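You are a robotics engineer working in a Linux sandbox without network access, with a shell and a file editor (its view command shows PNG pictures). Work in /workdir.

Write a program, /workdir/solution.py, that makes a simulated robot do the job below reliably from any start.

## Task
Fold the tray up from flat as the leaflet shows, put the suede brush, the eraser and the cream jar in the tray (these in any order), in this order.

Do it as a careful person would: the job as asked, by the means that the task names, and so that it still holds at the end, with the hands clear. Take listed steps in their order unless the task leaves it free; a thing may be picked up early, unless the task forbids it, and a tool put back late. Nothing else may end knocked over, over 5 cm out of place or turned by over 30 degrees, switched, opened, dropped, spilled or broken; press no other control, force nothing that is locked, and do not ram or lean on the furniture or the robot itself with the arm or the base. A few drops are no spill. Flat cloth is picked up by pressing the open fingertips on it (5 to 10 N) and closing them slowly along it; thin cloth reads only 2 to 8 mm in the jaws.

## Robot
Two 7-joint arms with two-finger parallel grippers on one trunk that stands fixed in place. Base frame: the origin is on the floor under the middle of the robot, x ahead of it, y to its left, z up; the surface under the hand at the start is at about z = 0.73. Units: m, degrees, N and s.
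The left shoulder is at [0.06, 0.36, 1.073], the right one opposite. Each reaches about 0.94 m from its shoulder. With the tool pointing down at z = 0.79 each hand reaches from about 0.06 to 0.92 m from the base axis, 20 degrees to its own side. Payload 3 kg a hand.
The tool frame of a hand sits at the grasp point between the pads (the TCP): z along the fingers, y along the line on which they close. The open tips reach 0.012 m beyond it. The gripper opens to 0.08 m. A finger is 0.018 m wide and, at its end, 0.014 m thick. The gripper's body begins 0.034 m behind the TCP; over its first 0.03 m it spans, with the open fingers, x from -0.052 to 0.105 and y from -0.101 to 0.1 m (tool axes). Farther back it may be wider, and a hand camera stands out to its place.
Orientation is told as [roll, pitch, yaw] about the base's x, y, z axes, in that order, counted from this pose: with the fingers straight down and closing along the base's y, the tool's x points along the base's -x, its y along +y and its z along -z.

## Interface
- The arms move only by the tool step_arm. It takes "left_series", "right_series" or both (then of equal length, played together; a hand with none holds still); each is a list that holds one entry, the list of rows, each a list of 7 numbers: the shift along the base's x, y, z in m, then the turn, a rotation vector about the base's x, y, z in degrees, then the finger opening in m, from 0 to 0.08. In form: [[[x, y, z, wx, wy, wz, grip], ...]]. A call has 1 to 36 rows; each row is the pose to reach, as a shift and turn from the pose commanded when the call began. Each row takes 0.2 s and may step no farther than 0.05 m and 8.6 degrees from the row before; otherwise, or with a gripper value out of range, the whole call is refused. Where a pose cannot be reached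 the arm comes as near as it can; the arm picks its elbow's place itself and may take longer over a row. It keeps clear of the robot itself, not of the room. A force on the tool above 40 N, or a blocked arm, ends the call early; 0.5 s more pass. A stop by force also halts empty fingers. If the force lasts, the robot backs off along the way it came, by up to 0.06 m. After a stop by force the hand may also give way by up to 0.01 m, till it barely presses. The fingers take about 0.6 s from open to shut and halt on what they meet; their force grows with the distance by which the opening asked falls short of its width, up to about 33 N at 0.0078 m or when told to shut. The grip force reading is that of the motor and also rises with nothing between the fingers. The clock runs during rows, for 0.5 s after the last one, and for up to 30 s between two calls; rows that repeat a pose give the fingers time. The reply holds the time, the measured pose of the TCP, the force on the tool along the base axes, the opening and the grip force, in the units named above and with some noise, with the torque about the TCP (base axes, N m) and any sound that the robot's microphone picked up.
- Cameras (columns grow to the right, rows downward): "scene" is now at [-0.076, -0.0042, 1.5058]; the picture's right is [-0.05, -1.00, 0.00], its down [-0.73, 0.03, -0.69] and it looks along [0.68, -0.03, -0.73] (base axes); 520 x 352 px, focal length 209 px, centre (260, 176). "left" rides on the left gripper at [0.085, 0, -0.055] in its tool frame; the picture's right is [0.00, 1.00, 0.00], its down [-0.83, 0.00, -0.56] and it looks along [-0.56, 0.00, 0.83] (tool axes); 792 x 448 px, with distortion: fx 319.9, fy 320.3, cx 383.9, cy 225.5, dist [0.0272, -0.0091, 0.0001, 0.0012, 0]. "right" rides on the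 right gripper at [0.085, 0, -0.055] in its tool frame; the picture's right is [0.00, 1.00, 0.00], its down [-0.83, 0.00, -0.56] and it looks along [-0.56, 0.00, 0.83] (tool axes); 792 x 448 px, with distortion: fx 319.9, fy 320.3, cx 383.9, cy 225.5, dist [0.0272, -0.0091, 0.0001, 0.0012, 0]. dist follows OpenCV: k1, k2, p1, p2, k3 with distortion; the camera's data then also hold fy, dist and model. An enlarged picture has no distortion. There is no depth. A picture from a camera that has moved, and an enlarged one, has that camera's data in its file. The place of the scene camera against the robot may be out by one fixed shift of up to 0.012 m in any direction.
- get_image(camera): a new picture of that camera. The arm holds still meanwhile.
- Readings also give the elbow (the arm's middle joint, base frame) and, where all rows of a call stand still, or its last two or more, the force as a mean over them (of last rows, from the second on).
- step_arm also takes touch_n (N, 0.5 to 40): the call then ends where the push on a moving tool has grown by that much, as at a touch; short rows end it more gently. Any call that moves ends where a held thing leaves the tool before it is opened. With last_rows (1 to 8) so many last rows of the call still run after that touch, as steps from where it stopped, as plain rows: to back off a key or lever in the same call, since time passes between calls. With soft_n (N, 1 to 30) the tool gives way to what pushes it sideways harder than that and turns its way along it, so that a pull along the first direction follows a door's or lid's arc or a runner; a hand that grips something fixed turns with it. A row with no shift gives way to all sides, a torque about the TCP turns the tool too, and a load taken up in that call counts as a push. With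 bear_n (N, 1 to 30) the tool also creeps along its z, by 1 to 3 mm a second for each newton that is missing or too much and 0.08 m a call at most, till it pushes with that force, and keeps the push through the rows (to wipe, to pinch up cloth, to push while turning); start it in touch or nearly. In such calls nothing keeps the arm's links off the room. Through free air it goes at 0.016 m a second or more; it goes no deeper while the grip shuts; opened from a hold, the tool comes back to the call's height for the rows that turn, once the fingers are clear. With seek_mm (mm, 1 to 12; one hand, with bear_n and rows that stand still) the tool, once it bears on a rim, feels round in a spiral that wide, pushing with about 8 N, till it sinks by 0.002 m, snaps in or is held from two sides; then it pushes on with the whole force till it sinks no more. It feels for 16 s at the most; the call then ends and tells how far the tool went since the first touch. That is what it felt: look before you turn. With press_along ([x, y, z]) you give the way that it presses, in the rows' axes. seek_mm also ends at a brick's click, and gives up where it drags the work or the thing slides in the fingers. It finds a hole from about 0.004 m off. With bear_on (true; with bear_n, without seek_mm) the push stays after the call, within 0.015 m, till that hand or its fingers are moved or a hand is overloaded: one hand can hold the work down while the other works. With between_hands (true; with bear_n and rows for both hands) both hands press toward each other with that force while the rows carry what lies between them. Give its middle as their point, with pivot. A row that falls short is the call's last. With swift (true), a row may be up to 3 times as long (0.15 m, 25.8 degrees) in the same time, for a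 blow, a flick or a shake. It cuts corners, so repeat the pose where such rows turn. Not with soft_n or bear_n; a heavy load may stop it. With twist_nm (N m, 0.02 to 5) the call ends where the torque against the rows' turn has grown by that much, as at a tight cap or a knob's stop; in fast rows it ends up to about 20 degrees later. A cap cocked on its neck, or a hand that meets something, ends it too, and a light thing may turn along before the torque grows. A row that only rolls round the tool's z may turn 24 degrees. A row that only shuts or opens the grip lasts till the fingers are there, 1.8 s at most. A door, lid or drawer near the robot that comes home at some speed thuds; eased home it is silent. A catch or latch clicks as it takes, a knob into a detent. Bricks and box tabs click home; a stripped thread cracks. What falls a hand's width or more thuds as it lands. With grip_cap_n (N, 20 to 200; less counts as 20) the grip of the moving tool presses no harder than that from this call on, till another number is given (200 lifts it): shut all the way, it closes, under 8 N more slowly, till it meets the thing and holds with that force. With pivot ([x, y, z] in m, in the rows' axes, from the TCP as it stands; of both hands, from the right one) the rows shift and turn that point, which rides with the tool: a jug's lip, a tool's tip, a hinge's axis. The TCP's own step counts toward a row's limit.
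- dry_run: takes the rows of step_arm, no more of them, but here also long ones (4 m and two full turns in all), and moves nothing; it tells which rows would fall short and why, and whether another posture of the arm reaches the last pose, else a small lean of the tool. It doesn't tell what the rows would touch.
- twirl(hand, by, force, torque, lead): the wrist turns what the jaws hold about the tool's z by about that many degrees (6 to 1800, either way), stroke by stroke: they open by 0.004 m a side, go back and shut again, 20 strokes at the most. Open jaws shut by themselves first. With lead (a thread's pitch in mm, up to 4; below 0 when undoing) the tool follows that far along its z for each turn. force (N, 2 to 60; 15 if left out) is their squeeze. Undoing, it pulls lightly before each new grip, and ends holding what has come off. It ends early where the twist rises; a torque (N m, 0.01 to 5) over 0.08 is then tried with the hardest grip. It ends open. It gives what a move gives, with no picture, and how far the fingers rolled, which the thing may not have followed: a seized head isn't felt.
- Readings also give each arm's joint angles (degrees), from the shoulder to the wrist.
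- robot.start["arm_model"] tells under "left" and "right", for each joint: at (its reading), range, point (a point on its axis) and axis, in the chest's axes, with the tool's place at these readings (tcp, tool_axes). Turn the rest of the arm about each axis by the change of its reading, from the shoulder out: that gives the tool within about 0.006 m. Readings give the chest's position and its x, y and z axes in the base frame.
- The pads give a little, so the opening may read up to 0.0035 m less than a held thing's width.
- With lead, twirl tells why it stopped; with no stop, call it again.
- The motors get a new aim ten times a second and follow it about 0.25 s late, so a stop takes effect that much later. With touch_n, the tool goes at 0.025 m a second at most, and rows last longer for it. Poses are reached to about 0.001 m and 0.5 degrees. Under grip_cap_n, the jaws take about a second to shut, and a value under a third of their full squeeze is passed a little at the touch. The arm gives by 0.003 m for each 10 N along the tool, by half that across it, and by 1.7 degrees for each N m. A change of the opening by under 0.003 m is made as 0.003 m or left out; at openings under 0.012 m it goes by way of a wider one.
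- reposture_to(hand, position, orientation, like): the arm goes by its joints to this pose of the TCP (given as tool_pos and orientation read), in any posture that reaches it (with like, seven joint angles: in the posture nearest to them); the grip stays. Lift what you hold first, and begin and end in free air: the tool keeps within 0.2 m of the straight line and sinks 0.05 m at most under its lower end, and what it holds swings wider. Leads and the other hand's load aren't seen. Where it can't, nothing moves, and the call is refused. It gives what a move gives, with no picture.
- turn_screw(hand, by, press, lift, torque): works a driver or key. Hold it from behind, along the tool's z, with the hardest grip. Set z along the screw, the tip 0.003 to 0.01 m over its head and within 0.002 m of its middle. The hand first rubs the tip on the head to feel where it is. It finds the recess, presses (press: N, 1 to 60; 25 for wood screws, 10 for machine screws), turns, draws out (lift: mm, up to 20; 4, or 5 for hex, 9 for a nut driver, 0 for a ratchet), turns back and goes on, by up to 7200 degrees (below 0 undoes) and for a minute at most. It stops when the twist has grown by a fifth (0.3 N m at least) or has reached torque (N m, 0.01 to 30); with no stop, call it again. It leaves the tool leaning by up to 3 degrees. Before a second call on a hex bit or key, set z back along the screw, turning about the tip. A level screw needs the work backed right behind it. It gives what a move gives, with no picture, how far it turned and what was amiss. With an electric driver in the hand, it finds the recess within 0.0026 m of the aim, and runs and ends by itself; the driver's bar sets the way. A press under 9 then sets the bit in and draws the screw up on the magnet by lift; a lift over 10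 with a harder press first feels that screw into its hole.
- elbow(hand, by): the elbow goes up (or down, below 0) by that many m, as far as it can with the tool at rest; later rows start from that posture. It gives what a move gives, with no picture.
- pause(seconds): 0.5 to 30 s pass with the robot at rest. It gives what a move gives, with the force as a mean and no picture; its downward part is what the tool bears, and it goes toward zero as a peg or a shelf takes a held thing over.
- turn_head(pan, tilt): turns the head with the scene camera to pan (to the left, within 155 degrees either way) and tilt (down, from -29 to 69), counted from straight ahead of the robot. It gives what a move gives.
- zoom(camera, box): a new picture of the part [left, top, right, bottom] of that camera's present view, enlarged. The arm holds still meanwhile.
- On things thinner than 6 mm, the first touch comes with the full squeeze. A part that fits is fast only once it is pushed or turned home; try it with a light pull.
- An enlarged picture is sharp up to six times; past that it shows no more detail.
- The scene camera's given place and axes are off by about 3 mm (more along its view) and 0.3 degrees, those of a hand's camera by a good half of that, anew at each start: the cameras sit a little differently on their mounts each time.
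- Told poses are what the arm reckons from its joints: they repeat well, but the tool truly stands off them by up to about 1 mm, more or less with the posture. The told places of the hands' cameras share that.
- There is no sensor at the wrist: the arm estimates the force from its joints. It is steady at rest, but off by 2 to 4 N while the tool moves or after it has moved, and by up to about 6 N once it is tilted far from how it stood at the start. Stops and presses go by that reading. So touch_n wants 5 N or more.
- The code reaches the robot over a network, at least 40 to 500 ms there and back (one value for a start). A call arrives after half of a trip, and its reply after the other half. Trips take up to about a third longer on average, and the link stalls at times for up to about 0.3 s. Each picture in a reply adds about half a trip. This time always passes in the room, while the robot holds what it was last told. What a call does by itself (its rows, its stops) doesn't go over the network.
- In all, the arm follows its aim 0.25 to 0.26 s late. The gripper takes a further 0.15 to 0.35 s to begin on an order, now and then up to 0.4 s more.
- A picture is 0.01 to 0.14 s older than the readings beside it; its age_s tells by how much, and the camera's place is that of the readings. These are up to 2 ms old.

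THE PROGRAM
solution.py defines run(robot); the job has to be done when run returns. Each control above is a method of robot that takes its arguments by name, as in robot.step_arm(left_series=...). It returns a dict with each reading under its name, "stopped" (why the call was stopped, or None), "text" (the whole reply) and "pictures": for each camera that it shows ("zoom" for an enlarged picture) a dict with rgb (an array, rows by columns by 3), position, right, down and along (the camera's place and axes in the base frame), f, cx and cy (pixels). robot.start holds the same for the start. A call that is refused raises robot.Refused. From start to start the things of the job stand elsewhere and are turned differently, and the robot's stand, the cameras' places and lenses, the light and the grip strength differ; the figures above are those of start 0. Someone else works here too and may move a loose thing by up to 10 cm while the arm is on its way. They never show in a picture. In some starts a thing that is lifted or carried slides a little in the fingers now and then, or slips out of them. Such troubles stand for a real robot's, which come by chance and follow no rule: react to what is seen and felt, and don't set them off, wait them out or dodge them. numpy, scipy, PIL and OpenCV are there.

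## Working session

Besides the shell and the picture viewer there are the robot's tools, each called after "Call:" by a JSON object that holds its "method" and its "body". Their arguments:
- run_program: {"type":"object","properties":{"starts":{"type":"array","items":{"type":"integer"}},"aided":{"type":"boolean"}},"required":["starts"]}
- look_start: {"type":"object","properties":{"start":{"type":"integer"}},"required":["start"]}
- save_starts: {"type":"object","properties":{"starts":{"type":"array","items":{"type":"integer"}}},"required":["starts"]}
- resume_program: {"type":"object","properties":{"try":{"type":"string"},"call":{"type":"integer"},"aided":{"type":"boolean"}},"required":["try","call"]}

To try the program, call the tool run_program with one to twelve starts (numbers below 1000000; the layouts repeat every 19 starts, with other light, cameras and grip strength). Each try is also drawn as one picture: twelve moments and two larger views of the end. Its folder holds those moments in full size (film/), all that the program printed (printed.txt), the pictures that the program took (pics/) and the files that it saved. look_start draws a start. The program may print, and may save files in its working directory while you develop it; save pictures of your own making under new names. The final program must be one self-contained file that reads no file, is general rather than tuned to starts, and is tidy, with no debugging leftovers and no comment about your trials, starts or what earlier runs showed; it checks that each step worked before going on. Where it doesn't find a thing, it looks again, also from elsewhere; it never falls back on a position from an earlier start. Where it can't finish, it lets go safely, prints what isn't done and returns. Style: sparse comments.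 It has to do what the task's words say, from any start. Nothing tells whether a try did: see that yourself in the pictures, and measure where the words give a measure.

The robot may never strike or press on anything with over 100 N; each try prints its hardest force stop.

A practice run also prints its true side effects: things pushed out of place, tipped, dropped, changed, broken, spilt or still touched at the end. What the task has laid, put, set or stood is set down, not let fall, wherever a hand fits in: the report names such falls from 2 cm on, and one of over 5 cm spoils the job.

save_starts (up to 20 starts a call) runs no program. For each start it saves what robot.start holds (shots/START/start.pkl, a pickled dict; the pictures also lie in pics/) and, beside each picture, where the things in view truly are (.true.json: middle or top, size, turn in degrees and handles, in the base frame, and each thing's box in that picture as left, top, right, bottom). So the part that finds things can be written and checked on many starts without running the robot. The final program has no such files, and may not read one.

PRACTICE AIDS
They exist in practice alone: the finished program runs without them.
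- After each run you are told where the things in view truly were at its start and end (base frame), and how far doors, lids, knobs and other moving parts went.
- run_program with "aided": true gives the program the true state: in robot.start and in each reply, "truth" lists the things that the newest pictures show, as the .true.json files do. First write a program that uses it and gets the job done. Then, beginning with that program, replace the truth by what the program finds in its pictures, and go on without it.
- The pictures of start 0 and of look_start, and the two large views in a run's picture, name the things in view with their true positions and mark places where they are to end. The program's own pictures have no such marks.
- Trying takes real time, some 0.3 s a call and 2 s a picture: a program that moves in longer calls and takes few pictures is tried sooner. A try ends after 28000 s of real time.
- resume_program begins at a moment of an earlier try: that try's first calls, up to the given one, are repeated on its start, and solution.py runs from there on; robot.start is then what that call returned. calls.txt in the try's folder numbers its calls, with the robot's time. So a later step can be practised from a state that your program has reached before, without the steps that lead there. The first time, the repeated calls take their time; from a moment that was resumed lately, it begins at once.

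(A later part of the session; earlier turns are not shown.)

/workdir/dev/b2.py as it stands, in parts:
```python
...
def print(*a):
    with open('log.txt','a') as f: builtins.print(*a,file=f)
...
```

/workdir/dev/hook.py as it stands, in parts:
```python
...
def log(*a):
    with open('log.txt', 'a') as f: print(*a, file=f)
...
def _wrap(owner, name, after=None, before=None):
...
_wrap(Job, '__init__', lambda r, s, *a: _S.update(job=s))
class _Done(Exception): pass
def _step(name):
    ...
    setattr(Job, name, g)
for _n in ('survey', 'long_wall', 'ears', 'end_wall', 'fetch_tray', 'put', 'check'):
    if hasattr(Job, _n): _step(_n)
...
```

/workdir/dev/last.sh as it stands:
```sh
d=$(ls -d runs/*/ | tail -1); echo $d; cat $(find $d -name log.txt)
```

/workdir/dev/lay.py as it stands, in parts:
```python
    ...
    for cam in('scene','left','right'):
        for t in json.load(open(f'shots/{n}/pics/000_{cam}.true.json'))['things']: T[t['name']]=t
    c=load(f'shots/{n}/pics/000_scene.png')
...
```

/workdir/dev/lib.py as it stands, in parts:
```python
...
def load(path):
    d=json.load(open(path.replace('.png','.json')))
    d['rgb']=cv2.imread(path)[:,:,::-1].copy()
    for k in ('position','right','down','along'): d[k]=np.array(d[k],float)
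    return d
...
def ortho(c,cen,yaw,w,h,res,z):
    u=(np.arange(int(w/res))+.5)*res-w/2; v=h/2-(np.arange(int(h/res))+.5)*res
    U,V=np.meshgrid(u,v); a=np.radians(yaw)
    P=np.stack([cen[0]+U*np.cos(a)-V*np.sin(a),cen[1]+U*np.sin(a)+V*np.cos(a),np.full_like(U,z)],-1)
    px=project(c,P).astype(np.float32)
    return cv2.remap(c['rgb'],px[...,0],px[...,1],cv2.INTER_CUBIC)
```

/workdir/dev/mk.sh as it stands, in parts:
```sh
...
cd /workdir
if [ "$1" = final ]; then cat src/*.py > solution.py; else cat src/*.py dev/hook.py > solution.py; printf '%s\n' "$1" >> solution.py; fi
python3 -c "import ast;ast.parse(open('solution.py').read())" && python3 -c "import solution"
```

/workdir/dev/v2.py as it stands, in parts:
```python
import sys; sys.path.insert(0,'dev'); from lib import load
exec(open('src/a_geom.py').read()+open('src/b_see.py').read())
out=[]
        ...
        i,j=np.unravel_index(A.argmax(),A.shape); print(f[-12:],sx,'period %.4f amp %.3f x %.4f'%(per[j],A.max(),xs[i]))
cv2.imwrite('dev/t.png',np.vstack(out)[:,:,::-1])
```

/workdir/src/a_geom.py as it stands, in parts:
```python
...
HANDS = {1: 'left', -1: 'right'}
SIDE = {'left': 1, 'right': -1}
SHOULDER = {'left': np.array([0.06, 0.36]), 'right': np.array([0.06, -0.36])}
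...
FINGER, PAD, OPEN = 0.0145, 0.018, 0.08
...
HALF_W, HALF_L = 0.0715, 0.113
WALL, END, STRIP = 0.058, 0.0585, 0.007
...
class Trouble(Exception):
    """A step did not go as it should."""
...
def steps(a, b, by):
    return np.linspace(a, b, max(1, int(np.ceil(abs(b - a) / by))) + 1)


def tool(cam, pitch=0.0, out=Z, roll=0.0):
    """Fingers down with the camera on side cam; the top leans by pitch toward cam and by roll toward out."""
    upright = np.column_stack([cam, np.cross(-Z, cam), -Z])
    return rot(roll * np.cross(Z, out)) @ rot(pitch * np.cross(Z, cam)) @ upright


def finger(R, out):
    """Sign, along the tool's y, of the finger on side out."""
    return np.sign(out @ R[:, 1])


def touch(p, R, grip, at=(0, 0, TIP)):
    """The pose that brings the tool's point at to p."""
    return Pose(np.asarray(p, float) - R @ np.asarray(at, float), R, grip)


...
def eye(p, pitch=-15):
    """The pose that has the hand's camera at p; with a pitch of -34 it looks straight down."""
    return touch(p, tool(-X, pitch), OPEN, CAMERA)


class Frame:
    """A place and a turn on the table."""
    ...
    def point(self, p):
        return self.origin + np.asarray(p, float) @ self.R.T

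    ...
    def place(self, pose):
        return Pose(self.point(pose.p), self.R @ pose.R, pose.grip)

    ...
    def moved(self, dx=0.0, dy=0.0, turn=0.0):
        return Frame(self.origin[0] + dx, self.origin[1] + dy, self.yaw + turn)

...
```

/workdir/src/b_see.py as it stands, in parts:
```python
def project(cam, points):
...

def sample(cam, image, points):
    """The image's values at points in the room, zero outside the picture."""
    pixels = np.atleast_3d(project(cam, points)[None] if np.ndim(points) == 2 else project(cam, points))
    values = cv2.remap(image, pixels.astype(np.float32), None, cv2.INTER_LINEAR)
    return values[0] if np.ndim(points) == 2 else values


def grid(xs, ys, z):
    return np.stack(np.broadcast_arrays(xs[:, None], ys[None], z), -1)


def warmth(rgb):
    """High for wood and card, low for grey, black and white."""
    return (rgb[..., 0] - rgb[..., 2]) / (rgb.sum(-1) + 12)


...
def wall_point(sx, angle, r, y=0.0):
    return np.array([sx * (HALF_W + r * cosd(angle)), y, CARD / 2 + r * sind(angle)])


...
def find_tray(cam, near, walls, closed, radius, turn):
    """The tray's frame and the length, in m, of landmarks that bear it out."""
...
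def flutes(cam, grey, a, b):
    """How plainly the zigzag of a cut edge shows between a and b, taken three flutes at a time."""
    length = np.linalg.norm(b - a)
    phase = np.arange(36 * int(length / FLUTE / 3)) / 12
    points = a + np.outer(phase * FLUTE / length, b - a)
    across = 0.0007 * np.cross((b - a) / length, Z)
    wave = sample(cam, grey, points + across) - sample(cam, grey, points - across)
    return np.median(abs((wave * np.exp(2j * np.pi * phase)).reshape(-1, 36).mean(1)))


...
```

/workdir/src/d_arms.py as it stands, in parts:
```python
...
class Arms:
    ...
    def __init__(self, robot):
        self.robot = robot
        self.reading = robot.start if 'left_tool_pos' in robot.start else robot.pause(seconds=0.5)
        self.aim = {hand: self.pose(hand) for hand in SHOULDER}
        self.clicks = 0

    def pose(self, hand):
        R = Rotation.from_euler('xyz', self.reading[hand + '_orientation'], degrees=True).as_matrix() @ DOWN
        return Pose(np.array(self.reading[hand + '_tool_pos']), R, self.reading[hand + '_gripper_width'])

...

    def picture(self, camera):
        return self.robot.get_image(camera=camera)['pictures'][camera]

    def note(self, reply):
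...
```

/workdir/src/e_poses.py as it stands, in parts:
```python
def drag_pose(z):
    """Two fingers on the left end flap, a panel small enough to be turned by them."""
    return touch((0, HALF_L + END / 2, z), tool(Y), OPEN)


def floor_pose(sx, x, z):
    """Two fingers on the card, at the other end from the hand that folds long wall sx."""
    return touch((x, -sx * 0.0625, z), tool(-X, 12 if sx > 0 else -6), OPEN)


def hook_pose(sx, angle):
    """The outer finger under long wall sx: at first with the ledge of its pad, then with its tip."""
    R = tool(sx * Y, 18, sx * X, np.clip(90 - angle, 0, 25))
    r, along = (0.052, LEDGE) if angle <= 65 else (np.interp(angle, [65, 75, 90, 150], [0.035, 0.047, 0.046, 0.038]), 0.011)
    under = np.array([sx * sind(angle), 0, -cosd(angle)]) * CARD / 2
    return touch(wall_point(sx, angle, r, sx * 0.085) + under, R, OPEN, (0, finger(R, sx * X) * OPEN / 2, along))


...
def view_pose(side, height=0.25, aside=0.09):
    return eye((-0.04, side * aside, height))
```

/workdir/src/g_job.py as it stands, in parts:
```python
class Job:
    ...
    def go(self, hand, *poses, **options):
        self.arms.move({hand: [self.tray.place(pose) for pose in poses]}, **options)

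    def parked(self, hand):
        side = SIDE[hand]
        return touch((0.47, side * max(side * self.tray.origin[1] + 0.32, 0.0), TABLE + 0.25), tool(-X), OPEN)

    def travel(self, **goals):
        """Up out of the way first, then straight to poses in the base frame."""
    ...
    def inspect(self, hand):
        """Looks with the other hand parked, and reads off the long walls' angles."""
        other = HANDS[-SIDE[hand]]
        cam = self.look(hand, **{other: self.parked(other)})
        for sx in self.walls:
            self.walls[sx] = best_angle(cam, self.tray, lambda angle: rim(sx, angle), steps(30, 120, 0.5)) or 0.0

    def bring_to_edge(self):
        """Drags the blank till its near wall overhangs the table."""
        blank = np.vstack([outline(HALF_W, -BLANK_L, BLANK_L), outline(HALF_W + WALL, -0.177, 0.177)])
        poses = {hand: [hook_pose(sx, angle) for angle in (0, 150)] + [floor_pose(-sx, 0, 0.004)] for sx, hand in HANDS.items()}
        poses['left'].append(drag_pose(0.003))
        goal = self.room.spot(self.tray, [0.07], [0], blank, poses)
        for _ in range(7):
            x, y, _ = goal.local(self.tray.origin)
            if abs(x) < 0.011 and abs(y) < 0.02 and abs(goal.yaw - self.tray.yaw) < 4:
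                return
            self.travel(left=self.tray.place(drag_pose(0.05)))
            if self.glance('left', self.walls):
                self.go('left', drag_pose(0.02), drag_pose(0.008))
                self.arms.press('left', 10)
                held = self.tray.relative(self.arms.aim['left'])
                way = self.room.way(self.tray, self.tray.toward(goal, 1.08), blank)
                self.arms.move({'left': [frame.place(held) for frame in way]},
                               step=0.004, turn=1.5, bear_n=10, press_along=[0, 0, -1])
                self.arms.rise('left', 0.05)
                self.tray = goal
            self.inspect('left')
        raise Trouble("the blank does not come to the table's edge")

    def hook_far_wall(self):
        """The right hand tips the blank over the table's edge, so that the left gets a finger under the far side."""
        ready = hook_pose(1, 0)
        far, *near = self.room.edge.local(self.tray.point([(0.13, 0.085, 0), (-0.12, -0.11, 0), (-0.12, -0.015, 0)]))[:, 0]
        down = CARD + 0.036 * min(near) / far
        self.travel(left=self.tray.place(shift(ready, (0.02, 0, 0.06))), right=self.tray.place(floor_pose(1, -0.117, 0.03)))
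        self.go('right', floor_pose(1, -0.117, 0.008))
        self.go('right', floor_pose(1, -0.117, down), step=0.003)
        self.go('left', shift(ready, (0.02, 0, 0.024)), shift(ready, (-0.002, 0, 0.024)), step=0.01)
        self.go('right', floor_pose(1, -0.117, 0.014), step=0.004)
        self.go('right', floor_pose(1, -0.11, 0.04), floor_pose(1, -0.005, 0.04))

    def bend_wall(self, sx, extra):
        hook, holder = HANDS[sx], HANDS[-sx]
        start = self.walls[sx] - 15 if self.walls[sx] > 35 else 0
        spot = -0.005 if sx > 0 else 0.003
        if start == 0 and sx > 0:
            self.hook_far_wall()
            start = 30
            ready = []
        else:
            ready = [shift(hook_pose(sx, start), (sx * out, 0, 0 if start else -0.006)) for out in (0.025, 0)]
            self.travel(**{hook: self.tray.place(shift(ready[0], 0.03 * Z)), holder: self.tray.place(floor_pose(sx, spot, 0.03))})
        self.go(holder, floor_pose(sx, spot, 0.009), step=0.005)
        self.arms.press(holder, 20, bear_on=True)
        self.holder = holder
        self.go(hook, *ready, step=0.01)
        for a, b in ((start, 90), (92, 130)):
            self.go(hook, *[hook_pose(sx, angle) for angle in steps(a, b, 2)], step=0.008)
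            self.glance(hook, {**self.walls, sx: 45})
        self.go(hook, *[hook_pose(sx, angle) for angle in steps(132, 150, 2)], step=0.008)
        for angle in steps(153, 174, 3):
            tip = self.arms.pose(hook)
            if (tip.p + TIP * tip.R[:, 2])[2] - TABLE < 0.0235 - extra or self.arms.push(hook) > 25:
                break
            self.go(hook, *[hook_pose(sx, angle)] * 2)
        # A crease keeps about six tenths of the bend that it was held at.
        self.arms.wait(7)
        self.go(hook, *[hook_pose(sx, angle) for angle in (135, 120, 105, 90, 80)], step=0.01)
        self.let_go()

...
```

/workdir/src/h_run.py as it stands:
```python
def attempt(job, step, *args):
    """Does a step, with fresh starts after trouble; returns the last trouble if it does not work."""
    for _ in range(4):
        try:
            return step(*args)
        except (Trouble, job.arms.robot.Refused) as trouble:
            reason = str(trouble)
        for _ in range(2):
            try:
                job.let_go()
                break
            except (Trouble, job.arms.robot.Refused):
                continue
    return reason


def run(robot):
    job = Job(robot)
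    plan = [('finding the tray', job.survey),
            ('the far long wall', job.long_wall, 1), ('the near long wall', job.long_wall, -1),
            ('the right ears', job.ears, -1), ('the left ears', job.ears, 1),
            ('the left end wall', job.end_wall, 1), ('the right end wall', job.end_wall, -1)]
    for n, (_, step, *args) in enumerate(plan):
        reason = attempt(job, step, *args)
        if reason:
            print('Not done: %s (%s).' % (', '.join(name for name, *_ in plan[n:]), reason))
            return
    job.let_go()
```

```bash
cd /workdir && python3 - <<'EOF'
s=open('src/b_see.py').read()
s=s.replace('''def sample(cam, image, points):
    """The image's values at points in the room, zero outside the picture."""
    pixels = np.atleast_3d(project(cam, points)[None] if np.ndim(points) == 2 else project(cam, points))
    values = cv2.remap(image, pixels.astype(np.float32), None, cv2.INTER_LINEAR)
    return values[0] if np.ndim(points) == 2 else values
''','''def sample(cam, image, points, outside=0.0):
    """The image's values at a list or a grid of points in the room."""
    if points.ndim == 2:
        return sample(cam, image, points[None], outside)[0]
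    return cv2.remap(image, project(cam, points).astype(np.float32), None, cv2.INTER_LINEAR, borderValue=[outside] * 3)
''')
s=s.replace("wave = sample(cam, grey, points + across) - sample(cam, grey, points - across)","wave = np.nan_to_num(sample(cam, grey, points + across, np.nan) - sample(cam, grey, points - across, np.nan))")
open('src/b_see.py','w').write(s)

s=open('src/e_poses.py').read()
s=s.replace("touch((0, HALF_L + END / 2, z), tool(Y), OPEN)","touch((0.012, HALF_L + END / 2, z), tool(Y), OPEN)")
s=s.replace("""    return touch(wall_point(sx, angle, r, sx * 0.085) + under, R, OPEN, (0, finger(R, sx * X) * OPEN / 2, along))""",
"""    grip = np.interp(angle, [92, 130], [OPEN, 0.058])
    return touch(wall_point(sx, angle, r, sx * 0.085) + under, R, grip, (0, finger(R, sx * X) * grip / 2, along))""")
s=s.replace("return eye((-0.04, side * aside, height))","return eye((-0.05, side * aside, height))")
open('src/e_poses.py','w').write(s)

s=open('src/d_arms.py').read()
s=s.replace("""        self.clicks = 0

""","""        self.camera_shift = {hand: np.zeros(3) for hand in SHOULDER}
        self.clicks = 0

""",1)
s=s.replace('''    def picture(self, camera):
        return self.robot.get_image(camera=camera)['pictures'][camera]
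''','''    def picture(self, hand):
        cam = dict(self.robot.get_image(camera=hand)['pictures'][hand])
        cam['position'] = cam['position'] + self.pose(hand).R @ self.camera_shift[hand]
        return cam
''')
open('src/d_arms.py','w').write(s)

s=open('src/g_job.py').read()
s=s.replace("""                self.go('left', drag_pose(0.02), drag_pose(0.008))
""","""                self.go('left', drag_pose(0.008))
                self.go('left', drag_pose(0.002), step=0.002)
""")
s=s.replace("self.go(holder, floor_pose(sx, spot, 0.009), step=0.005)","self.go(holder, floor_pose(sx, spot, 0.003), step=0.003)")
s=s.replace("holder: self.tray.place(floor_pose(sx, spot, 0.03))})","holder: self.tray.place(floor_pose(sx, spot, 0.018))})")
s=s.replace('''    def hook_far_wall(self):''','''    def calibrate(self, hand):
        """A camera sits a little off its told place; two looks with the hand turned between them tell how far."""
        other, view = HANDS[-SIDE[hand]], view_pose(0)
        stands, finds = [self.tray.moved(turn=turn * SIDE[hand]) for turn in (70, 0)], []
        for stand in stands:
            self.travel(**{hand: stand.place(view), other: self.parked(other)})
            finds.append(find_tray(self.arms.picture(hand), self.tray, self.walls, self.closed, 0.03, 6))
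        error = np.linalg.solve((stands[0].R - stands[1].R)[:2, :2], (finds[0][0].origin - finds[1][0].origin)[:2])
        if min(evidence for _, evidence in finds) < 0.08 or np.linalg.norm(error) > 0.01:
            raise Trouble('the tray has moved')
        self.arms.camera_shift[hand] -= np.append(error, 0) @ view.R

    def prepare(self):
        self.inspect('left')
        self.bring_to_edge()
        self.calibrate('right')
        self.calibrate('left')

    def hook_far_wall(self):''')
open('src/g_job.py','w').write(s)
s=open('src/h_run.py').read()
s=s.replace("('finding the tray', job.survey),","('finding the tray', job.survey), ('laying it ready', job.prepare),")
open('src/h_run.py','w').write(s)
s=open('dev/hook.py').read()
s=s.replace("for _n in ('survey', ","for _n in ('survey', 'prepare', ")
s=s.replace("class _Done","_wrap(Job, 'calibrate', lambda r, s, h: log('  calib', h, np.round(s.arms.camera_shift[h] * 1000, 1)))\nclass _Done")
open('dev/hook.py','w').write(s)
EOF
dev/mk.sh "STRICT=True; VERBOSE=('end_wall',)"
```

```text
(no output)
```

Call:
{"method": "run_program", "body": {"starts": [0], "aided": true}}

```text
start 0: the program ran to its end; ended at 450 s after 204 calls; force stops 0; side effects: none; picture: runs/038_start0/film.png
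truly, at the start (base frame, m): tray middle [0.679, 0.26, 0.731], turned 62.0 degrees; suede brush middle [0.69, -0.142, 0.755], turned 153.0 degrees; tray inside top [0.675, 0.261, 0.733], turned 62.0 degrees; eraser middle [0.649, -0.211, 0.75], turned 142.0 degrees; cream jar middle [0.605, -0.285, 0.76], turned 149.0 degrees; small black work board middle [0.652, -0.206, 0.735], turned 149.0 degrees; tray back wall middle [0.59, 0.307, 0.731], turned to 0.0 degrees (shut 90.0, open 0.0); tray left back ear middle [0.524, 0.181, 0.731], turned to 0.0 degrees (shut 90.0, open 0.0); tray left outer wall middle [0.612, 0.134, 0.731], turned to 0.0 degrees (shut 90.0, open 0.0); tray left wall top middle [0.597, 0.105, 0.731], turned to 0.0 degrees (shut 90.0, open 0.0); tray front wall middle [0.768, 0.212, 0.731], turned to 0.0 degrees (shut 90.0, open 0.0); tray left inner wall middle [0.582, 0.077, 0.731], turned to 0.0 degrees (shut 90.0, open 0.0); tray left front ear middle [0.7, 0.088, 0.731], turned to 0.0 degrees (shut 90.0, open 0.0); tray right back ear middle [0.657, 0.432, 0.731], turned to 0.0 degrees (shut 90.0, open 0.0); tray right outer wall middle [0.745, 0.386, 0.731], turned to 0.0 degrees (shut 90.0, open 0.0); tray right wall top middle [0.76, 0.414, 0.731], turned to 0.0 degrees (shut 90.0, open 0.0)
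truly, at the end (base frame, m): tray middle [0.586, 0.199, 0.731], turned 79.0 degrees; suede brush middle [0.69, -0.142, 0.755], turned 153.0 degrees; tray inside top [0.582, 0.2, 0.733], turned 79.0 degrees; eraser middle [0.649, -0.211, 0.75], turned 142.0 degrees; cream jar middle [0.605, -0.285, 0.76], turned 149.0 degrees; tray left wall top middle [0.566, 0.091, 0.79], turned to 88.6 degrees (shut 90.0, open 0.0); tray left inner wall middle [0.566, 0.094, 0.761], turned to 90.7 degrees (shut 90.0, open 0.0); tray left outer wall middle [0.565, 0.087, 0.761], turned to 89.5 degrees (shut 90.0, open 0.0); tray left front ear middle [0.605, 0.083, 0.76], turned to 89.6 degrees (shut 90.0, open 0.0); tray left back ear middle [0.527, 0.098, 0.759], turned to 89.6 degrees (shut 90.0, open 0.0); tray right wall top middle [0.607, 0.307, 0.79], turned to 90.3 degrees (shut 90.0, open 0.0); tray back wall middle [0.516, 0.212, 0.761], turned to 89.9 degrees (shut 90.0, open 0.0); tray right back ear middle [0.568, 0.314, 0.759], turned to 89.6 degrees (shut 90.0, open 0.0); tray right inner wall middle [0.606, 0.303, 0.761], turned to 89.0 degrees (shut 90.0, open 0.0); tray right outer wall middle [0.607, 0.31, 0.761], turned to 89.5 degrees (shut 90.0, open 0.0); tray right front ear middle [0.646, 0.3, 0.76], turned to 89.6 degrees (shut 90.0, open 0.0)
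truly, parts that move: tray back wall turns from 90 (shut) to 0 (open) degrees: 0 at the start, -0.8 to 157.6 on the way, 89.9 at the end; tray left back ear turns from 90 (shut) to 0 (open) degrees: 0 at the start, -68 to 153 on the way, 89.6 at the end; tray left outer wall turns from 90 (shut) to 0 (open) degrees: 0 at the start, -0.2 to 90.5 on the way, 89.5 at the end; tray left wall top turns from 90 (shut) to 0 (open) degrees: 0 at the start, 0 to 99.4 on the way, 88.6 at the end; tray front wall turns from 90 (shut) to 0 (open) degrees: 0 at the start, 0 to 157.8 on the way, 88.2 at the end; tray left inner wall turns from 90 (shut) to 0 (open) degrees: 0 at the start, 0 to 109.9 on the way, 90.7 at the end; tray left front ear turns from 90 (shut) to 0 (open) degrees: 0 at the start, -68.5 to 149.7 on the way, 89.6 at the end; tray right back ear turns from 90 (shut) to 0 (open) degrees: 0 at the start, -68 to 152.9 on the way, 89.6 at the end
```

```bash
cd /workdir; sh dev/last.sh | cut -c1-200 | tail -n +7
```

```text
#6 t=4 == prepare ()
  #8 find r0.05 (0.677 0.261 -27.8) q0.326 err [-2  0] 0.2 | 
     angle None amp 0.006 med 0.003
     angle None amp 0.004 med 0.002
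  spot (0.547 0.260 -0.0) edge (0.477 0.000 -0.0)
  #10 find r0.02 (0.677 0.261 -27.8) q0.198 err [-2  0] 0.2 | 
  #19 find r0.05 (0.577 0.267 5.4) q0.320 err [-2  1] 0.4 | 
     angle None amp 0.009 med 0.004
     angle None amp 0.004 med 0.002
  #21 find r0.02 (0.577 0.269 5.6) q0.199 err [-1  2] 0.6 | 
  #28 find r0.05 (0.556 0.260 1.8) q0.293 err [-1  1] -0.2 | 
     angle None amp 0.006 med 0.004
     angle None amp 0.005 med 0.002
  #30 find r0.03 (0.555 0.263 1.9) q0.241 err [-2  4] -0.1 | 
  #31 right hand out of reach, approached as far as the arm can: row 7 (row 7: the arm is stretched; short by 0.004 m and 8.0 degrees)
  #32 find r0.03 (0.554 0.261 1.9) q0.261 err [-3  2] -0.1 | 
  calib right [-1.8  0.  -0.5]
  #34 find r0.03 (0.556 0.260 2.0) q0.221 err [-1  1] -0.0 | 
  #36 find r0.03 (0.555 0.261 1.8) q0.270 err [-2  2] -0.2 | 
  calib left [-1.1 -0.  -0.3]
#36 t=68 == long_wall (1,)
  #38 find r0.05 (0.557 0.260 1.8) q0.292 err [0 1] -0.2 | 
     angle None amp 0.007 med 0.003
     angle None amp 0.004 med 0.002
  spot (0.547 0.260 -0.0) edge (0.477 0.000 -0.0)
  #48 find r0.02 (0.550 0.262 3.2) q0.172 err [-3  0] 0.2 | bw=82
  #50 find r0.02 (0.549 0.263 3.9) q0.185 err [-3  0] -0.1 | bw=128
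    #56 dwelt bw=158 lbe=-68 rbe=-68
  #61 find r0.05 (0.551 0.262 3.8) q0.217 err [-1  0] -0.2 | bw=94 lbe=-38 rbe=-38
     angle 93.0 amp 0.117 med 0.004
     angle None amp 0.003 med 0.002
#61 t=122 == long_wall (-1,)
  #63 find r0.05 (0.549 0.261 3.8) q0.195 err [-3 -1] -0.2 | bw=94 lbe=-38 rbe=-38
     angle 92.0 amp 0.308 med 0.007
     angle None amp 0.007 med 0.003
  #70 find r0.02 (0.558 0.259 4.5) q0.137 err [ 2 -2] -0.5 | bw=94 fw=80 lbe=-38 rbe=-38
  #72 find r0.02 (0.558 0.260 5.2) q0.152 err [ 0 -2] 0.2 | bw=94 fw=129 lbe=-38 rbe=-38
    #78 dwelt bw=94 fw=158 lbe=-38 lfe=-68 rbe=-38 rfe=-68
  #83 find r0.05 (0.553 0.261 5.1) q0.155 err [-3  0] 0.1 | bw=94 fw=94 lbe=-38 lfe=-37 rbe=-38 rfe=-37
     angle 92.5 amp 0.317 med 0.007
     angle 93.5 amp 0.413 med 0.007
#83 t=175 == ears (-1,)
  #85 find r0.05 (0.554 0.261 5.1) q0.170 err [-2  0] 0.1 | bw=94 fw=94 lbe=-38 lfe=-37 rbe=-38 rfe=-37
  spot (0.582 0.200 -10.0) edge (0.477 0.000 -0.0)
  #92 find r0.05 (0.581 0.200 -9.9) q0.164 err [-2  0] 0.1 | bw=94 fw=90 lbe=-37 lfe=-37 rbe=-37 rfe=-37
     angle -37.0 amp 0.308 med 0.010
     angle -42.0 amp 0.218 med 0.009
    #97 dwelt bw=93 fw=90 lbe=-37 lfe=-37 rbe=150 rfe=-37
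    #103 dwelt bw=91 fw=90 lbe=-37 lfe=-37 rbe=89 rfe=153
  #106 find r0.05 (0.582 0.200 -9.9) q0.157 err [-2  0] 0.1 | bw=91 fw=90 lbe=-37 lfe=-37 rbe=89 rfe=90
     angle 88.0 amp 0.381 med 0.008
     angle 89.0 amp 0.320 med 0.010
#106 t=235 == ears (1,)
  #110 find r0.05 (0.583 0.201 -10.0) q0.177 err [-1  1] 0.0 | bw=91 fw=90 lbe=-37 lfe=-37 rbe=89 rfe=90
  spot (0.582 0.200 -10.0) edge (0.477 0.000 -0.0)
  #115 find r0.05 (0.584 0.201 -9.8) q0.171 err [0 1] 0.2 | bw=91 fw=90 lbe=-37 lfe=-37 rbe=89 rfe=90
     angle -39.0 amp 0.120 med 0.007
     angle -42.0 amp 0.168 med 0.005
    #120 dwelt bw=89 fw=90 lbe=150 lfe=-37 rbe=89 rfe=90
    #126 dwelt bw=88 fw=90 lbe=89 lfe=152 rbe=89 rfe=90
  #129 find r0.05 (0.584 0.201 -9.8) q0.178 err [0 1] 0.2 | bw=88 fw=90 lbe=89 lfe=90 rbe=89 rfe=90
     angle 89.0 amp 0.186 med 0.004
     angle 90.0 amp 0.243 med 0.004
#129 t=295 == end_wall (1,)
  spot (0.582 0.200 -10.0) edge (0.477 0.000 -0.0)
    #130 r[-71 -59  36] F[1 0 9] w3 | bw=88 fw=90 lbe=89 lfe=90 rbe=89 rfe=90 (0.584 0.200 -10.0)
    #131 l[ 14  91 164] F[2 0 0] w80 | bw=88 fw=90 lbe=89 lfe=90 rbe=89 rfe=90 (0.584 0.200 -10.0)
  #132 find r0.05 (0.584 0.201 -9.7) q0.177 err [0 1] 0.3 | bw=88 fw=90 lbe=89 lfe=90 rbe=89 rfe=90
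    #133 l[ -1 210  22] F[-1  0 -2] w69 | bw=88 fw=90 lbe=89 lfe=90 rbe=89 rfe=90 (0.584 0.200 -10.0)
    #134 r[-71 -63  41] F[-1  2  0] w3 | bw=88 fw=90 lbe=89 lfe=90 rbe=89 rfe=90 row=6 (0.584 0.199 -10.0)
    #135 l[ -1 190  23] F[ 0  2 -1] w69 | bw=88 fw=90 lbe=89 lfe=90 rbe=89 rfe=90 row=6 (0.584 0.199 -10.0)
    #136 r[-71 -60  36] F[-1 -1  7] w3 | bw=88 fw=90 lbe=89 lfe=90 liw=3 low=8 lwt=4 rbe=89 rfe=90 (0.583 0.200 -10.0)
    #137 r[-72 -60  36] F[-2 -3  8] w3 | bw=88 fw=90 lbe=89 lfe=90 liw=3 low=8 lwt=4 rbe=89 rfe=90 (0.584 0.200 -10.0)
    #139 l[ 0 48 60] F[-2  1  0] w20 | bw=88 fw=90 lbe=90 lfe=90 liw=11 low=88 lwt=89 rbe=89 rfe=90 (0.584 0.199 -10.0)
    #140 dwelt bw=88 fw=90 lbe=90 lfe=90 liw=10 low=88 lwt=91 rbe=89 rfe=90
    #141 l[ -1 120 114] F[ 0  2 -2] w70 | bw=88 fw=90 lbe=89 lfe=90 low=49 lwt=51 rbe=89 rfe=90 (0.584 0.199 -10.0)
    #142 l[ 15  92 164] F[-1  1 -1] w80 | bw=88 fw=90 lbe=89 lfe=90 low=49 lwt=51 rbe=89 rfe=90 (0.584 0.199 -10.0)
  #143 find r0.05 (0.583 0.200 -9.8) q0.178 err [-1  1] 0.2 | bw=88 fw=90 lbe=89 lfe=90 low=49 lwt=51 rbe=89 rfe=90
    #144 l[ -1 208  86] F[-1  1  0] w65 | bw=88 fw=90 lbe=89 lfe=90 low=49 lwt=51 rbe=89 rfe=90 (0.584 0.200 -10.0)
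    #146 l[  0 101  33] F[0 4 2] w35 | bw=88 fw=90 lbe=90 lfe=90 liw=45 low=90 lwt=99 rbe=89 rfe=90 (0.584 0.200 -10.0)
    #147 l[  0 104  26] F[0 3 4] w28 | bw=88 fw=90 lbe=90 lfe=90 liw=58 low=90 lwt=100 rbe=89 rfe=90 (0.584 0.200 -10.0)
    #148 l[  0 105  26] F[0 0 2] w27 | bw=88 fw=90 lbe=90 lfe=90 liw=61 low=90 lwt=98 rbe=89 rfe=90 (0.584 0.200 -10.0)
    #149 l[ -1 107  26] F[1 1 0] w24 | bw=88 fw=90 lbe=90 lfe=90 liw=68 low=89 lwt=94 rbe=89 rfe=90 (0.584 0.200 -10.0)
    #150 l[ -1 107  27] F[1 0 0] w20 | bw=88 fw=90 lbe=90 lfe=90 liw=82 low=90 lwt=83 rbe=89 rfe=90 (0.584 0.200 -10.0)
    #151 l[  0 108  27] F[-2  1  2] w16 | bw=88 fw=90 lbe=90 lfe=90 liw=95 low=90 lwt=74 rbe=89 rfe=90 (0.584 0.200 -10.0)
    #152 l[  0 109  27] F[ 1  3 -2] w13 | bw=88 fw=90 lbe=90 lfe=90 liw=102 low=90 lwt=72 rbe=89 rfe=90 (0.584 0.200 -10.0)
    #153 l[  0 110  27] F[ 1  4 -2] w9 | bw=88 fw=90 lbe=90 lfe=90 liw=108 low=90 lwt=73 rbe=89 rfe=90 (0.584 0.200 -10.0)
    #154 l[  0 110  27] F[-2  5  6] w9 | bw=88 fw=90 lbe=90 lfe=90 liw=107 low=90 lwt=73 rbe=89 rfe=90 (0.584 0.200 -10.0)
  #155 heard: click, click
    #155 l[  0 110  26] F[-3  5  9] w10 | bw=88 fw=90 lbe=90 lfe=90 liw=100 low=90 lwt=81 rbe=89 rfe=90 (0.584 0.200 -10.0)
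    #156 l[  0 110  26] F[ 0  2 -2] w30 | bw=88 fw=90 lbe=90 lfe=90 liw=98 low=90 lwt=81 rbe=89 rfe=90 (0.584 0.200 -10.0)
    #157 l[ -1 109  18] F[ 0  1 -1] w30 | bw=88 fw=90 lbe=90 lfe=90 liw=98 low=90 lwt=81 rbe=89 rfe=90 (0.584 0.200 -10.0)
    #158 l[ -1 109  16] F[0 1 3] w30 | bw=88 fw=90 lbe=90 lfe=90 liw=98 low=90 lwt=81 rbe=89 rfe=90 (0.584 0.200 -10.0)
    #159 l[  0 109  16] F[-4  2 10] w30 | bw=88 fw=90 lbe=90 lfe=90 liw=98 low=90 lwt=81 rbe=89 rfe=90 (0.584 0.200 -10.0)
    #160 l[  0 109  15] F[-6  2 14] w30 | bw=88 fw=90 lbe=90 lfe=90 liw=89 low=90 lwt=90 rbe=89 rfe=90 (0.584 0.200 -10.0)
    #161 l[  0 109  14] F[-9  2 20] w30 | bw=88 fw=90 lbe=90 lfe=90 liw=89 low=90 lwt=90 rbe=89 rfe=90 (0.584 0.200 -10.0)
    #162 l[ -1 110 128] F[ 0  0 -1] w30 | bw=88 fw=90 lbe=90 lfe=90 liw=89 low=90 lwt=90 rbe=89 rfe=90 (0.584 0.200 -10.0)
#162 t=364 == end_wall (-1,)
    #163 r[-72 -59  32] F[0 0 1] w35 | bw=88 fw=90 lbe=90 lfe=90 liw=89 low=90 lwt=90 rbe=89 rfe=90 (0.584 0.200 -10.0)
    #164 r[-73 -60 135] F[ 0  1 -2] w35 | bw=88 fw=90 lbe=90 lfe=90 liw=89 low=90 lwt=90 rbe=89 rfe=90 (0.584 0.200 -10.0)
    #165 r[ 15 -89 164] F[0 0 0] w80 l[-71  59 130] F[ 1  1 -1] w50 | bw=88 fw=90 lbe=90 lfe=90 liw=89 low=90 lwt=90 rbe=89 rfe=90 (0.584 0.200 -10.0)
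  #166 find r0.05 (0.584 0.198 -10.7) q0.082 err [ 1 -2] -0.7 | bw=88 fw=90 lbe=90 lfe=90 liw=89 low=90 lwt=90 rbe=89 rfe=90
    #167 l[-70  58  35] F[-1  1 -1] w50 | bw=88 fw=90 lbe=90 lfe=90 liw=89 low=90 lwt=90 rbe=89 rfe=90 (0.584 0.200 -10.0)
    #168 l[-72  58  36] F[-1  1 -1] w3 | bw=88 fw=90 lbe=90 lfe=90 liw=89 low=90 lwt=90 rbe=89 rfe=90 (0.585 0.199 -11.0)
  spot (0.582 0.200 -10.0) edge (0.477 0.000 -0.0)
    #169 l[-72  58  36] F[0 2 6] w3 | bw=88 fw=90 lbe=90 lfe=90 liw=89 low=90 lwt=90 rbe=89 rfe=90 (0.586 0.199 -11.0)
    #170 r[ 14 -91 164] F[ 1  1 -1] w80 | bw=88 fw=90 lbe=90 lfe=90 liw=89 low=90 lwt=90 rbe=89 rfe=90 (0.586 0.199 -11.0)
  #171 find r0.05 (0.588 0.195 -10.4) q0.090 err [ 2 -4] 0.6 | bw=88 fw=90 lbe=90 lfe=90 liw=89 low=90 lwt=90 rbe=89 rfe=90
    #172 r[   4 -213   23] F[0 0 0] w69 | bw=88 fw=90 lbe=90 lfe=90 liw=89 low=90 lwt=90 rbe=89 rfe=90 (0.586 0.199 -11.0)
    #173 l[-72  62  41] F[0 0 2] w3 | bw=88 fw=90 lbe=90 lfe=90 liw=89 low=90 lwt=90 rbe=89 rfe=90 (0.586 0.200 -11.0)
    #174 r[   5 -192   23] F[ 0  0 -1] w69 | bw=88 fw=90 lbe=90 lfe=90 liw=89 low=90 lwt=90 rbe=89 rfe=90 (0.586 0.200 -11.0)
    #175 l[-73  58  35] F[0 2 4] w3 | bw=88 fw=90 lbe=90 lfe=90 liw=89 low=90 lwt=90 rbe=89 rfe=90 riw=3 row=8 rwt=4 (0.586 0.199 -11.0)
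    #176 l[-72  58  35] F[-1  1  7] w3 | bw=88 fw=90 lbe=90 lfe=90 liw=89 low=90 lwt=90 rbe=89 rfe=90 riw=3 row=8 rwt=4 (0.586 0.199 -11.0)
    #178 r[  2 -51  60] F[1 0 4] w20 | bw=88 fw=90 lbe=90 lfe=90 liw=89 low=90 lwt=90 rbe=90 rfe=90 riw=11 row=89 rwt=90 (0.587 0.200 -10.0)
    #179 dwelt bw=88 fw=90 lbe=90 lfe=90 liw=89 low=90 lwt=90 rbe=90 rfe=90 riw=10 row=89 rwt=92
    #180 r[   4 -122  114] F[0 2 0] w70 | bw=88 fw=90 lbe=90 lfe=90 liw=89 low=90 lwt=90 rbe=89 rfe=90 row=49 rwt=52 (0.586 0.200 -11.0)
    #181 r[ 18 -93 163] F[-1  0  0] w80 | bw=88 fw=90 lbe=90 lfe=90 liw=89 low=90 lwt=90 rbe=89 rfe=90 row=49 rwt=52 (0.586 0.199 -11.0)
  #182 find r0.05 (0.588 0.197 -10.8) q0.087 err [ 2 -2] 0.2 | bw=88 fw=90 lbe=90 lfe=90 liw=89 low=90 lwt=90 rbe=89 rfe=90 row=49 rwt=52
    #183 r[   3 -209   86] F[1 1 1] w65 | bw=88 fw=90 lbe=90 lfe=90 liw=89 low=90 lwt=90 rbe=89 rfe=90 row=49 rwt=52 (0.586 0.199 -11.0)
    #185 r[   3 -105   32] F[ 0 -2  5] w27 | bw=88 fw=90 lbe=90 lfe=90 liw=89 low=90 lwt=90 rbe=90 rfe=91 riw=56 row=90 rwt=99 (0.586 0.200 -11.0)
    #186 r[   2 -105   26] F[0 3 4] w29 | bw=88 fw=90 lbe=90 lfe=90 liw=89 low=90 lwt=90 rbe=90 rfe=90 riw=59 row=90 rwt=99 (0.586 0.199 -11.0)
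    #187 r[   2 -106   25] F[-2  4  1] w26 | bw=88 fw=90 lbe=90 lfe=90 liw=89 low=90 lwt=90 rbe=90 rfe=90 riw=63 row=89 rwt=97 (0.586 0.199 -11.0)
    #188 r[   2 -106   25] F[-1  4  1] w23 | bw=88 fw=90 lbe=90 lfe=90 liw=89 low=90 lwt=90 rbe=90 rfe=90 riw=71 row=89 rwt=92 (0.586 0.198 -11.0)
    #189 r[   2 -107   26] F[0 4 0] w20 | bw=88 fw=90 lbe=90 lfe=90 liw=89 low=90 lwt=90 rbe=90 rfe=90 riw=81 row=89 rwt=85 (0.585 0.198 -11.0)
    #190 r[   2 -108   26] F[-1  5  0] w17 | bw=88 fw=90 lbe=90 lfe=90 liw=89 low=90 lwt=90 rbe=90 rfe=90 riw=91 row=89 rwt=78 (0.586 0.198 -11.0)
    #191 r[   2 -109   27] F[-1  5  0] w13 | bw=88 fw=90 lbe=90 lfe=90 liw=89 low=90 lwt=90 rbe=90 rfe=90 riw=102 row=89 rwt=72 (0.586 0.198 -11.0)
    #192 r[   3 -110   27] F[ 0  2 -2] w10 | bw=88 fw=90 lbe=90 lfe=90 liw=89 low=90 lwt=90 rbe=90 rfe=90 riw=109 row=90 rwt=69 (0.586 0.198 -11.0)
    #193 r[   3 -110   27] F[-2 -1  5] w10 | bw=88 fw=90 lbe=90 lfe=90 liw=89 low=90 lwt=90 rbe=90 rfe=90 riw=110 row=90 rwt=69 (0.586 0.198 -11.0)
    #194 r[   3 -109   27] F[-4 -3 12] w10 | bw=88 fw=90 lbe=90 lfe=90 liw=89 low=90 lwt=90 rbe=90 rfe=90 riw=110 row=90 rwt=69 (0.586 0.198 -11.0)
  #195 heard: click, click
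    #195 r[   3 -110   25] F[-5 -4 15] w10 | bw=88 fw=90 lbe=90 lfe=90 liw=89 low=90 lwt=90 rbe=90 rfe=90 riw=100 row=90 rwt=80 (0.586 0.199 -11.0)
    #196 r[   3 -111   25] F[1 1 0] w30 | bw=88 fw=90 lbe=90 lfe=90 liw=89 low=90 lwt=90 rbe=90 rfe=90 riw=99 row=90 rwt=80 (0.586 0.199 -11.0)
    #197 r[   3 -110   18] F[ 0 -1  1] w30 | bw=88 fw=90 lbe=90 lfe=90 liw=89 low=90 lwt=90 rbe=90 rfe=90 riw=99 row=90 rwt=80 (0.586 0.199 -11.0)
    #198 r[   3 -110   16] F[-1 -1  5] w30 | bw=88 fw=90 lbe=90 lfe=90 liw=89 low=90 lwt=90 rbe=90 rfe=90 riw=99 row=90 rwt=80 (0.586 0.199 -11.0)
    #199 r[   3 -109   16] F[ 0 -2  9] w30 | bw=88 fw=90 lbe=90 lfe=90 liw=89 low=90 lwt=90 rbe=90 rfe=90 riw=99 row=90 rwt=80 (0.586 0.199 -11.0)
    #200 r[   3 -109   15] F[-2 -2 14] w30 | bw=88 fw=90 lbe=90 lfe=90 liw=89 low=90 lwt=90 rbe=90 rfe=90 riw=92 row=90 rwt=87 (0.586 0.199 -11.0)
    #201 r[   3 -108   15] F[-5 -6 20] w30 | bw=88 fw=90 lbe=90 lfe=90 liw=89 low=90 lwt=90 rbe=90 rfe=90 riw=91 row=90 rwt=89 (0.586 0.199 -11.0)
    #202 r[   3 -110  128] F[-1  1  0] w30 | bw=88 fw=90 lbe=90 lfe=90 liw=89 low=90 lwt=90 rbe=90 rfe=90 riw=91 row=90 rwt=89 (0.586 0.199 -11.0)
    #203 l[-73  58  30] F[ 0  1 -1] w35 | bw=88 fw=90 lbe=90 lfe=90 liw=89 low=90 lwt=90 rbe=90 rfe=90 riw=91 row=90 rwt=89 (0.586 0.199 -11.0)
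    #204 l[-73  58 135] F[ 0  2 -3] w35 | bw=88 fw=90 lbe=90 lfe=90 liw=89 low=90 lwt=90 rbe=90 rfe=90 riw=91 row=90 rwt=89 (0.586 0.199 -11.0)
#204 t=450 cpu=9 END bw=88 fw=90 lbe=90 lfe=90 liw=89 low=90 lwt=90 rbe=90 rfe=90 riw=91 row=90 rwt=89
```

```bash
cd /workdir && ls src runs | tail -16
cat > dev/v3.py <<'EOF'
import sys,json; sys.path.insert(0,'dev'); from lib import *
ims=[]
for n in range(19):
    c=load(f'shots/{n}/pics/000_right.png')
    T={}
    for cam in('scene','left','right'):
        for t in json.load(open(f'shots/{n}/pics/000_{cam}.true.json'))['things']: T[t['name']]=t
    e=T['eraser']; o=ortho(c,e['centre'][:2],e['yaw']+90,0.3,0.18,0.001,0.76)[:,:,::-1].copy()
    cv2.putText(o,str(n),(3,14),0,0.5,(0,255,255),1); ims.append(o)
ims.append(ims[0]*0)
cv2.imwrite('dev/t.png',np.vstack([np.hstack(ims[i:i+5]) for i in range(0,20,5)]))
EOF
python3 dev/v3.py
```

```text
032_start5
033_start5
034_start0
035_start0
036_start0
037_start0
038_start0

src:
a_geom.py
b_see.py
c_room.py
d_arms.py
e_poses.py
g_job.py
h_run.py
```

View /workdir/dev/t.png

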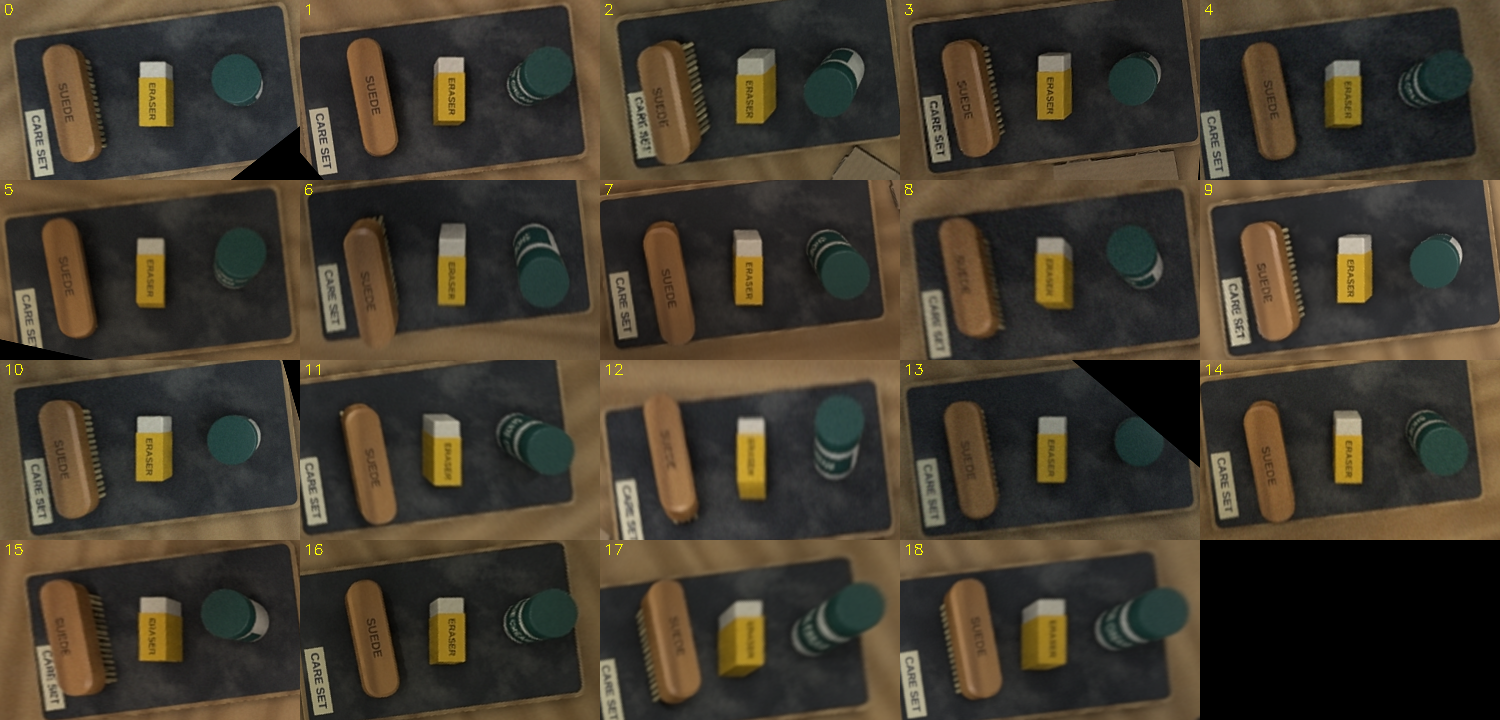

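```bash
cd /workdir && cat > dev/v4.py <<'EOF'
import sys,json; sys.path.insert(0,'dev'); from lib import load
exec(open('src/a_geom.py').read()+open('src/b_see.py').read())
def chroma(rgb):
    l=np.log(rgb.astype(np.float32)+3); return np.stack([l[...,0]-l[...,1],l[...,1]-l[...,2],l[...,1]],-1)
R={}
for n in range(19):
    T={}
    for cam in('scene','left','right'):
        for t in json.load(open(f'shots/{n}/pics/000_{cam}.true.json'))['things']: T[t['name']]=t
    c=load(f'shots/{n}/pics/000_right.png'); rgb=cv2.GaussianBlur(c['rgb'].astype(np.float32),(0,0),1.5); C=chroma(rgb)
    w=warmth(rgb); ref=np.median(C[w>0.12],0)
    def at(name,x,y,z):
        t=T[name]; f=Frame(*t['centre'][:2],t['yaw']); P=f.point(grid(steps(*x,0.002),steps(*y,0.002),z)).reshape(-1,3)
        v=sample(c,C,P,np.nan); return np.nanmedian(v,0)-ref
    R.setdefault('ref',[]).append(ref)
    R.setdefault('brush',[]).append(at('suede brush',(-.04,.04),(-.01,.01),0.04))
    a,b=at('eraser',(-.028,-.02),(-.008,.008),0.031),at('eraser',(.02,.028),(-.008,.008),0.031)
    R.setdefault('er-',[]).append(a); R.setdefault('er+',[]).append(b)
    R.setdefault('jar',[]).append(at('cream jar',(-.012,.012),(-.012,.012),0.051))
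    R.setdefault('board',[]).append(at('eraser',(-.01,.01),(.03,.04),0.01))
    R.setdefault('card',[]).append(at('tray',(-.1,.1),(-.06,.06),0.003))
    d=C[w>0.12]-ref; R.setdefault('wood p2',[]).append(np.percentile(d,2,axis=0)); R.setdefault('wood p90',[]).append(np.percentile(d,90,axis=0))
np.set_printoptions(precision=2,suppress=True)
for k,v in R.items(): v=np.array(v); print('%-9s'%k,'mean',np.nanmean(v,0),'min',np.nanmin(v,0),'max',np.nanmax(v,0))
EOF
python3 dev/v4.py 2>&1 | grep -v Warn
```

```text
ref       mean [0.21 0.36 4.57] min [0.16 0.32 4.33] max [0.27 0.43 4.77]
brush     mean [ 0.11  0.09 -0.15] min [ 0.09  0.05 -0.28] max [ 0.13  0.13 -0.08]
er-       mean [-0.17 -0.24  0.49] min [-0.18 -0.26  0.43] max [-0.16 -0.23  0.61]
er+       mean [0.02 0.83 0.27] min [0.   0.69 0.14] max [0.03 0.87 0.36]
jar       mean [-0.67 -0.28 -0.43] min [-0.73 -0.3  -0.54] max [-0.58 -0.27 -0.31]
board     mean [-0.2  -0.27 -0.84] min [-0.25 -0.38 -1.06] max [ 0.    0.54 -0.12]
card      mean [-0.04 -0.08  0.05] min [-0.05 -0.09 -0.09] max [-0.03 -0.06  0.18]
wood p2   mean [-0.05 -0.27 -1.56] min [-0.06 -0.32 -1.84] max [-0.03 -0.11 -0.44]
wood p90  mean [0.03 0.04 0.14] min [0.02 0.03 0.1 ] max [0.04 0.05 0.18]
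```

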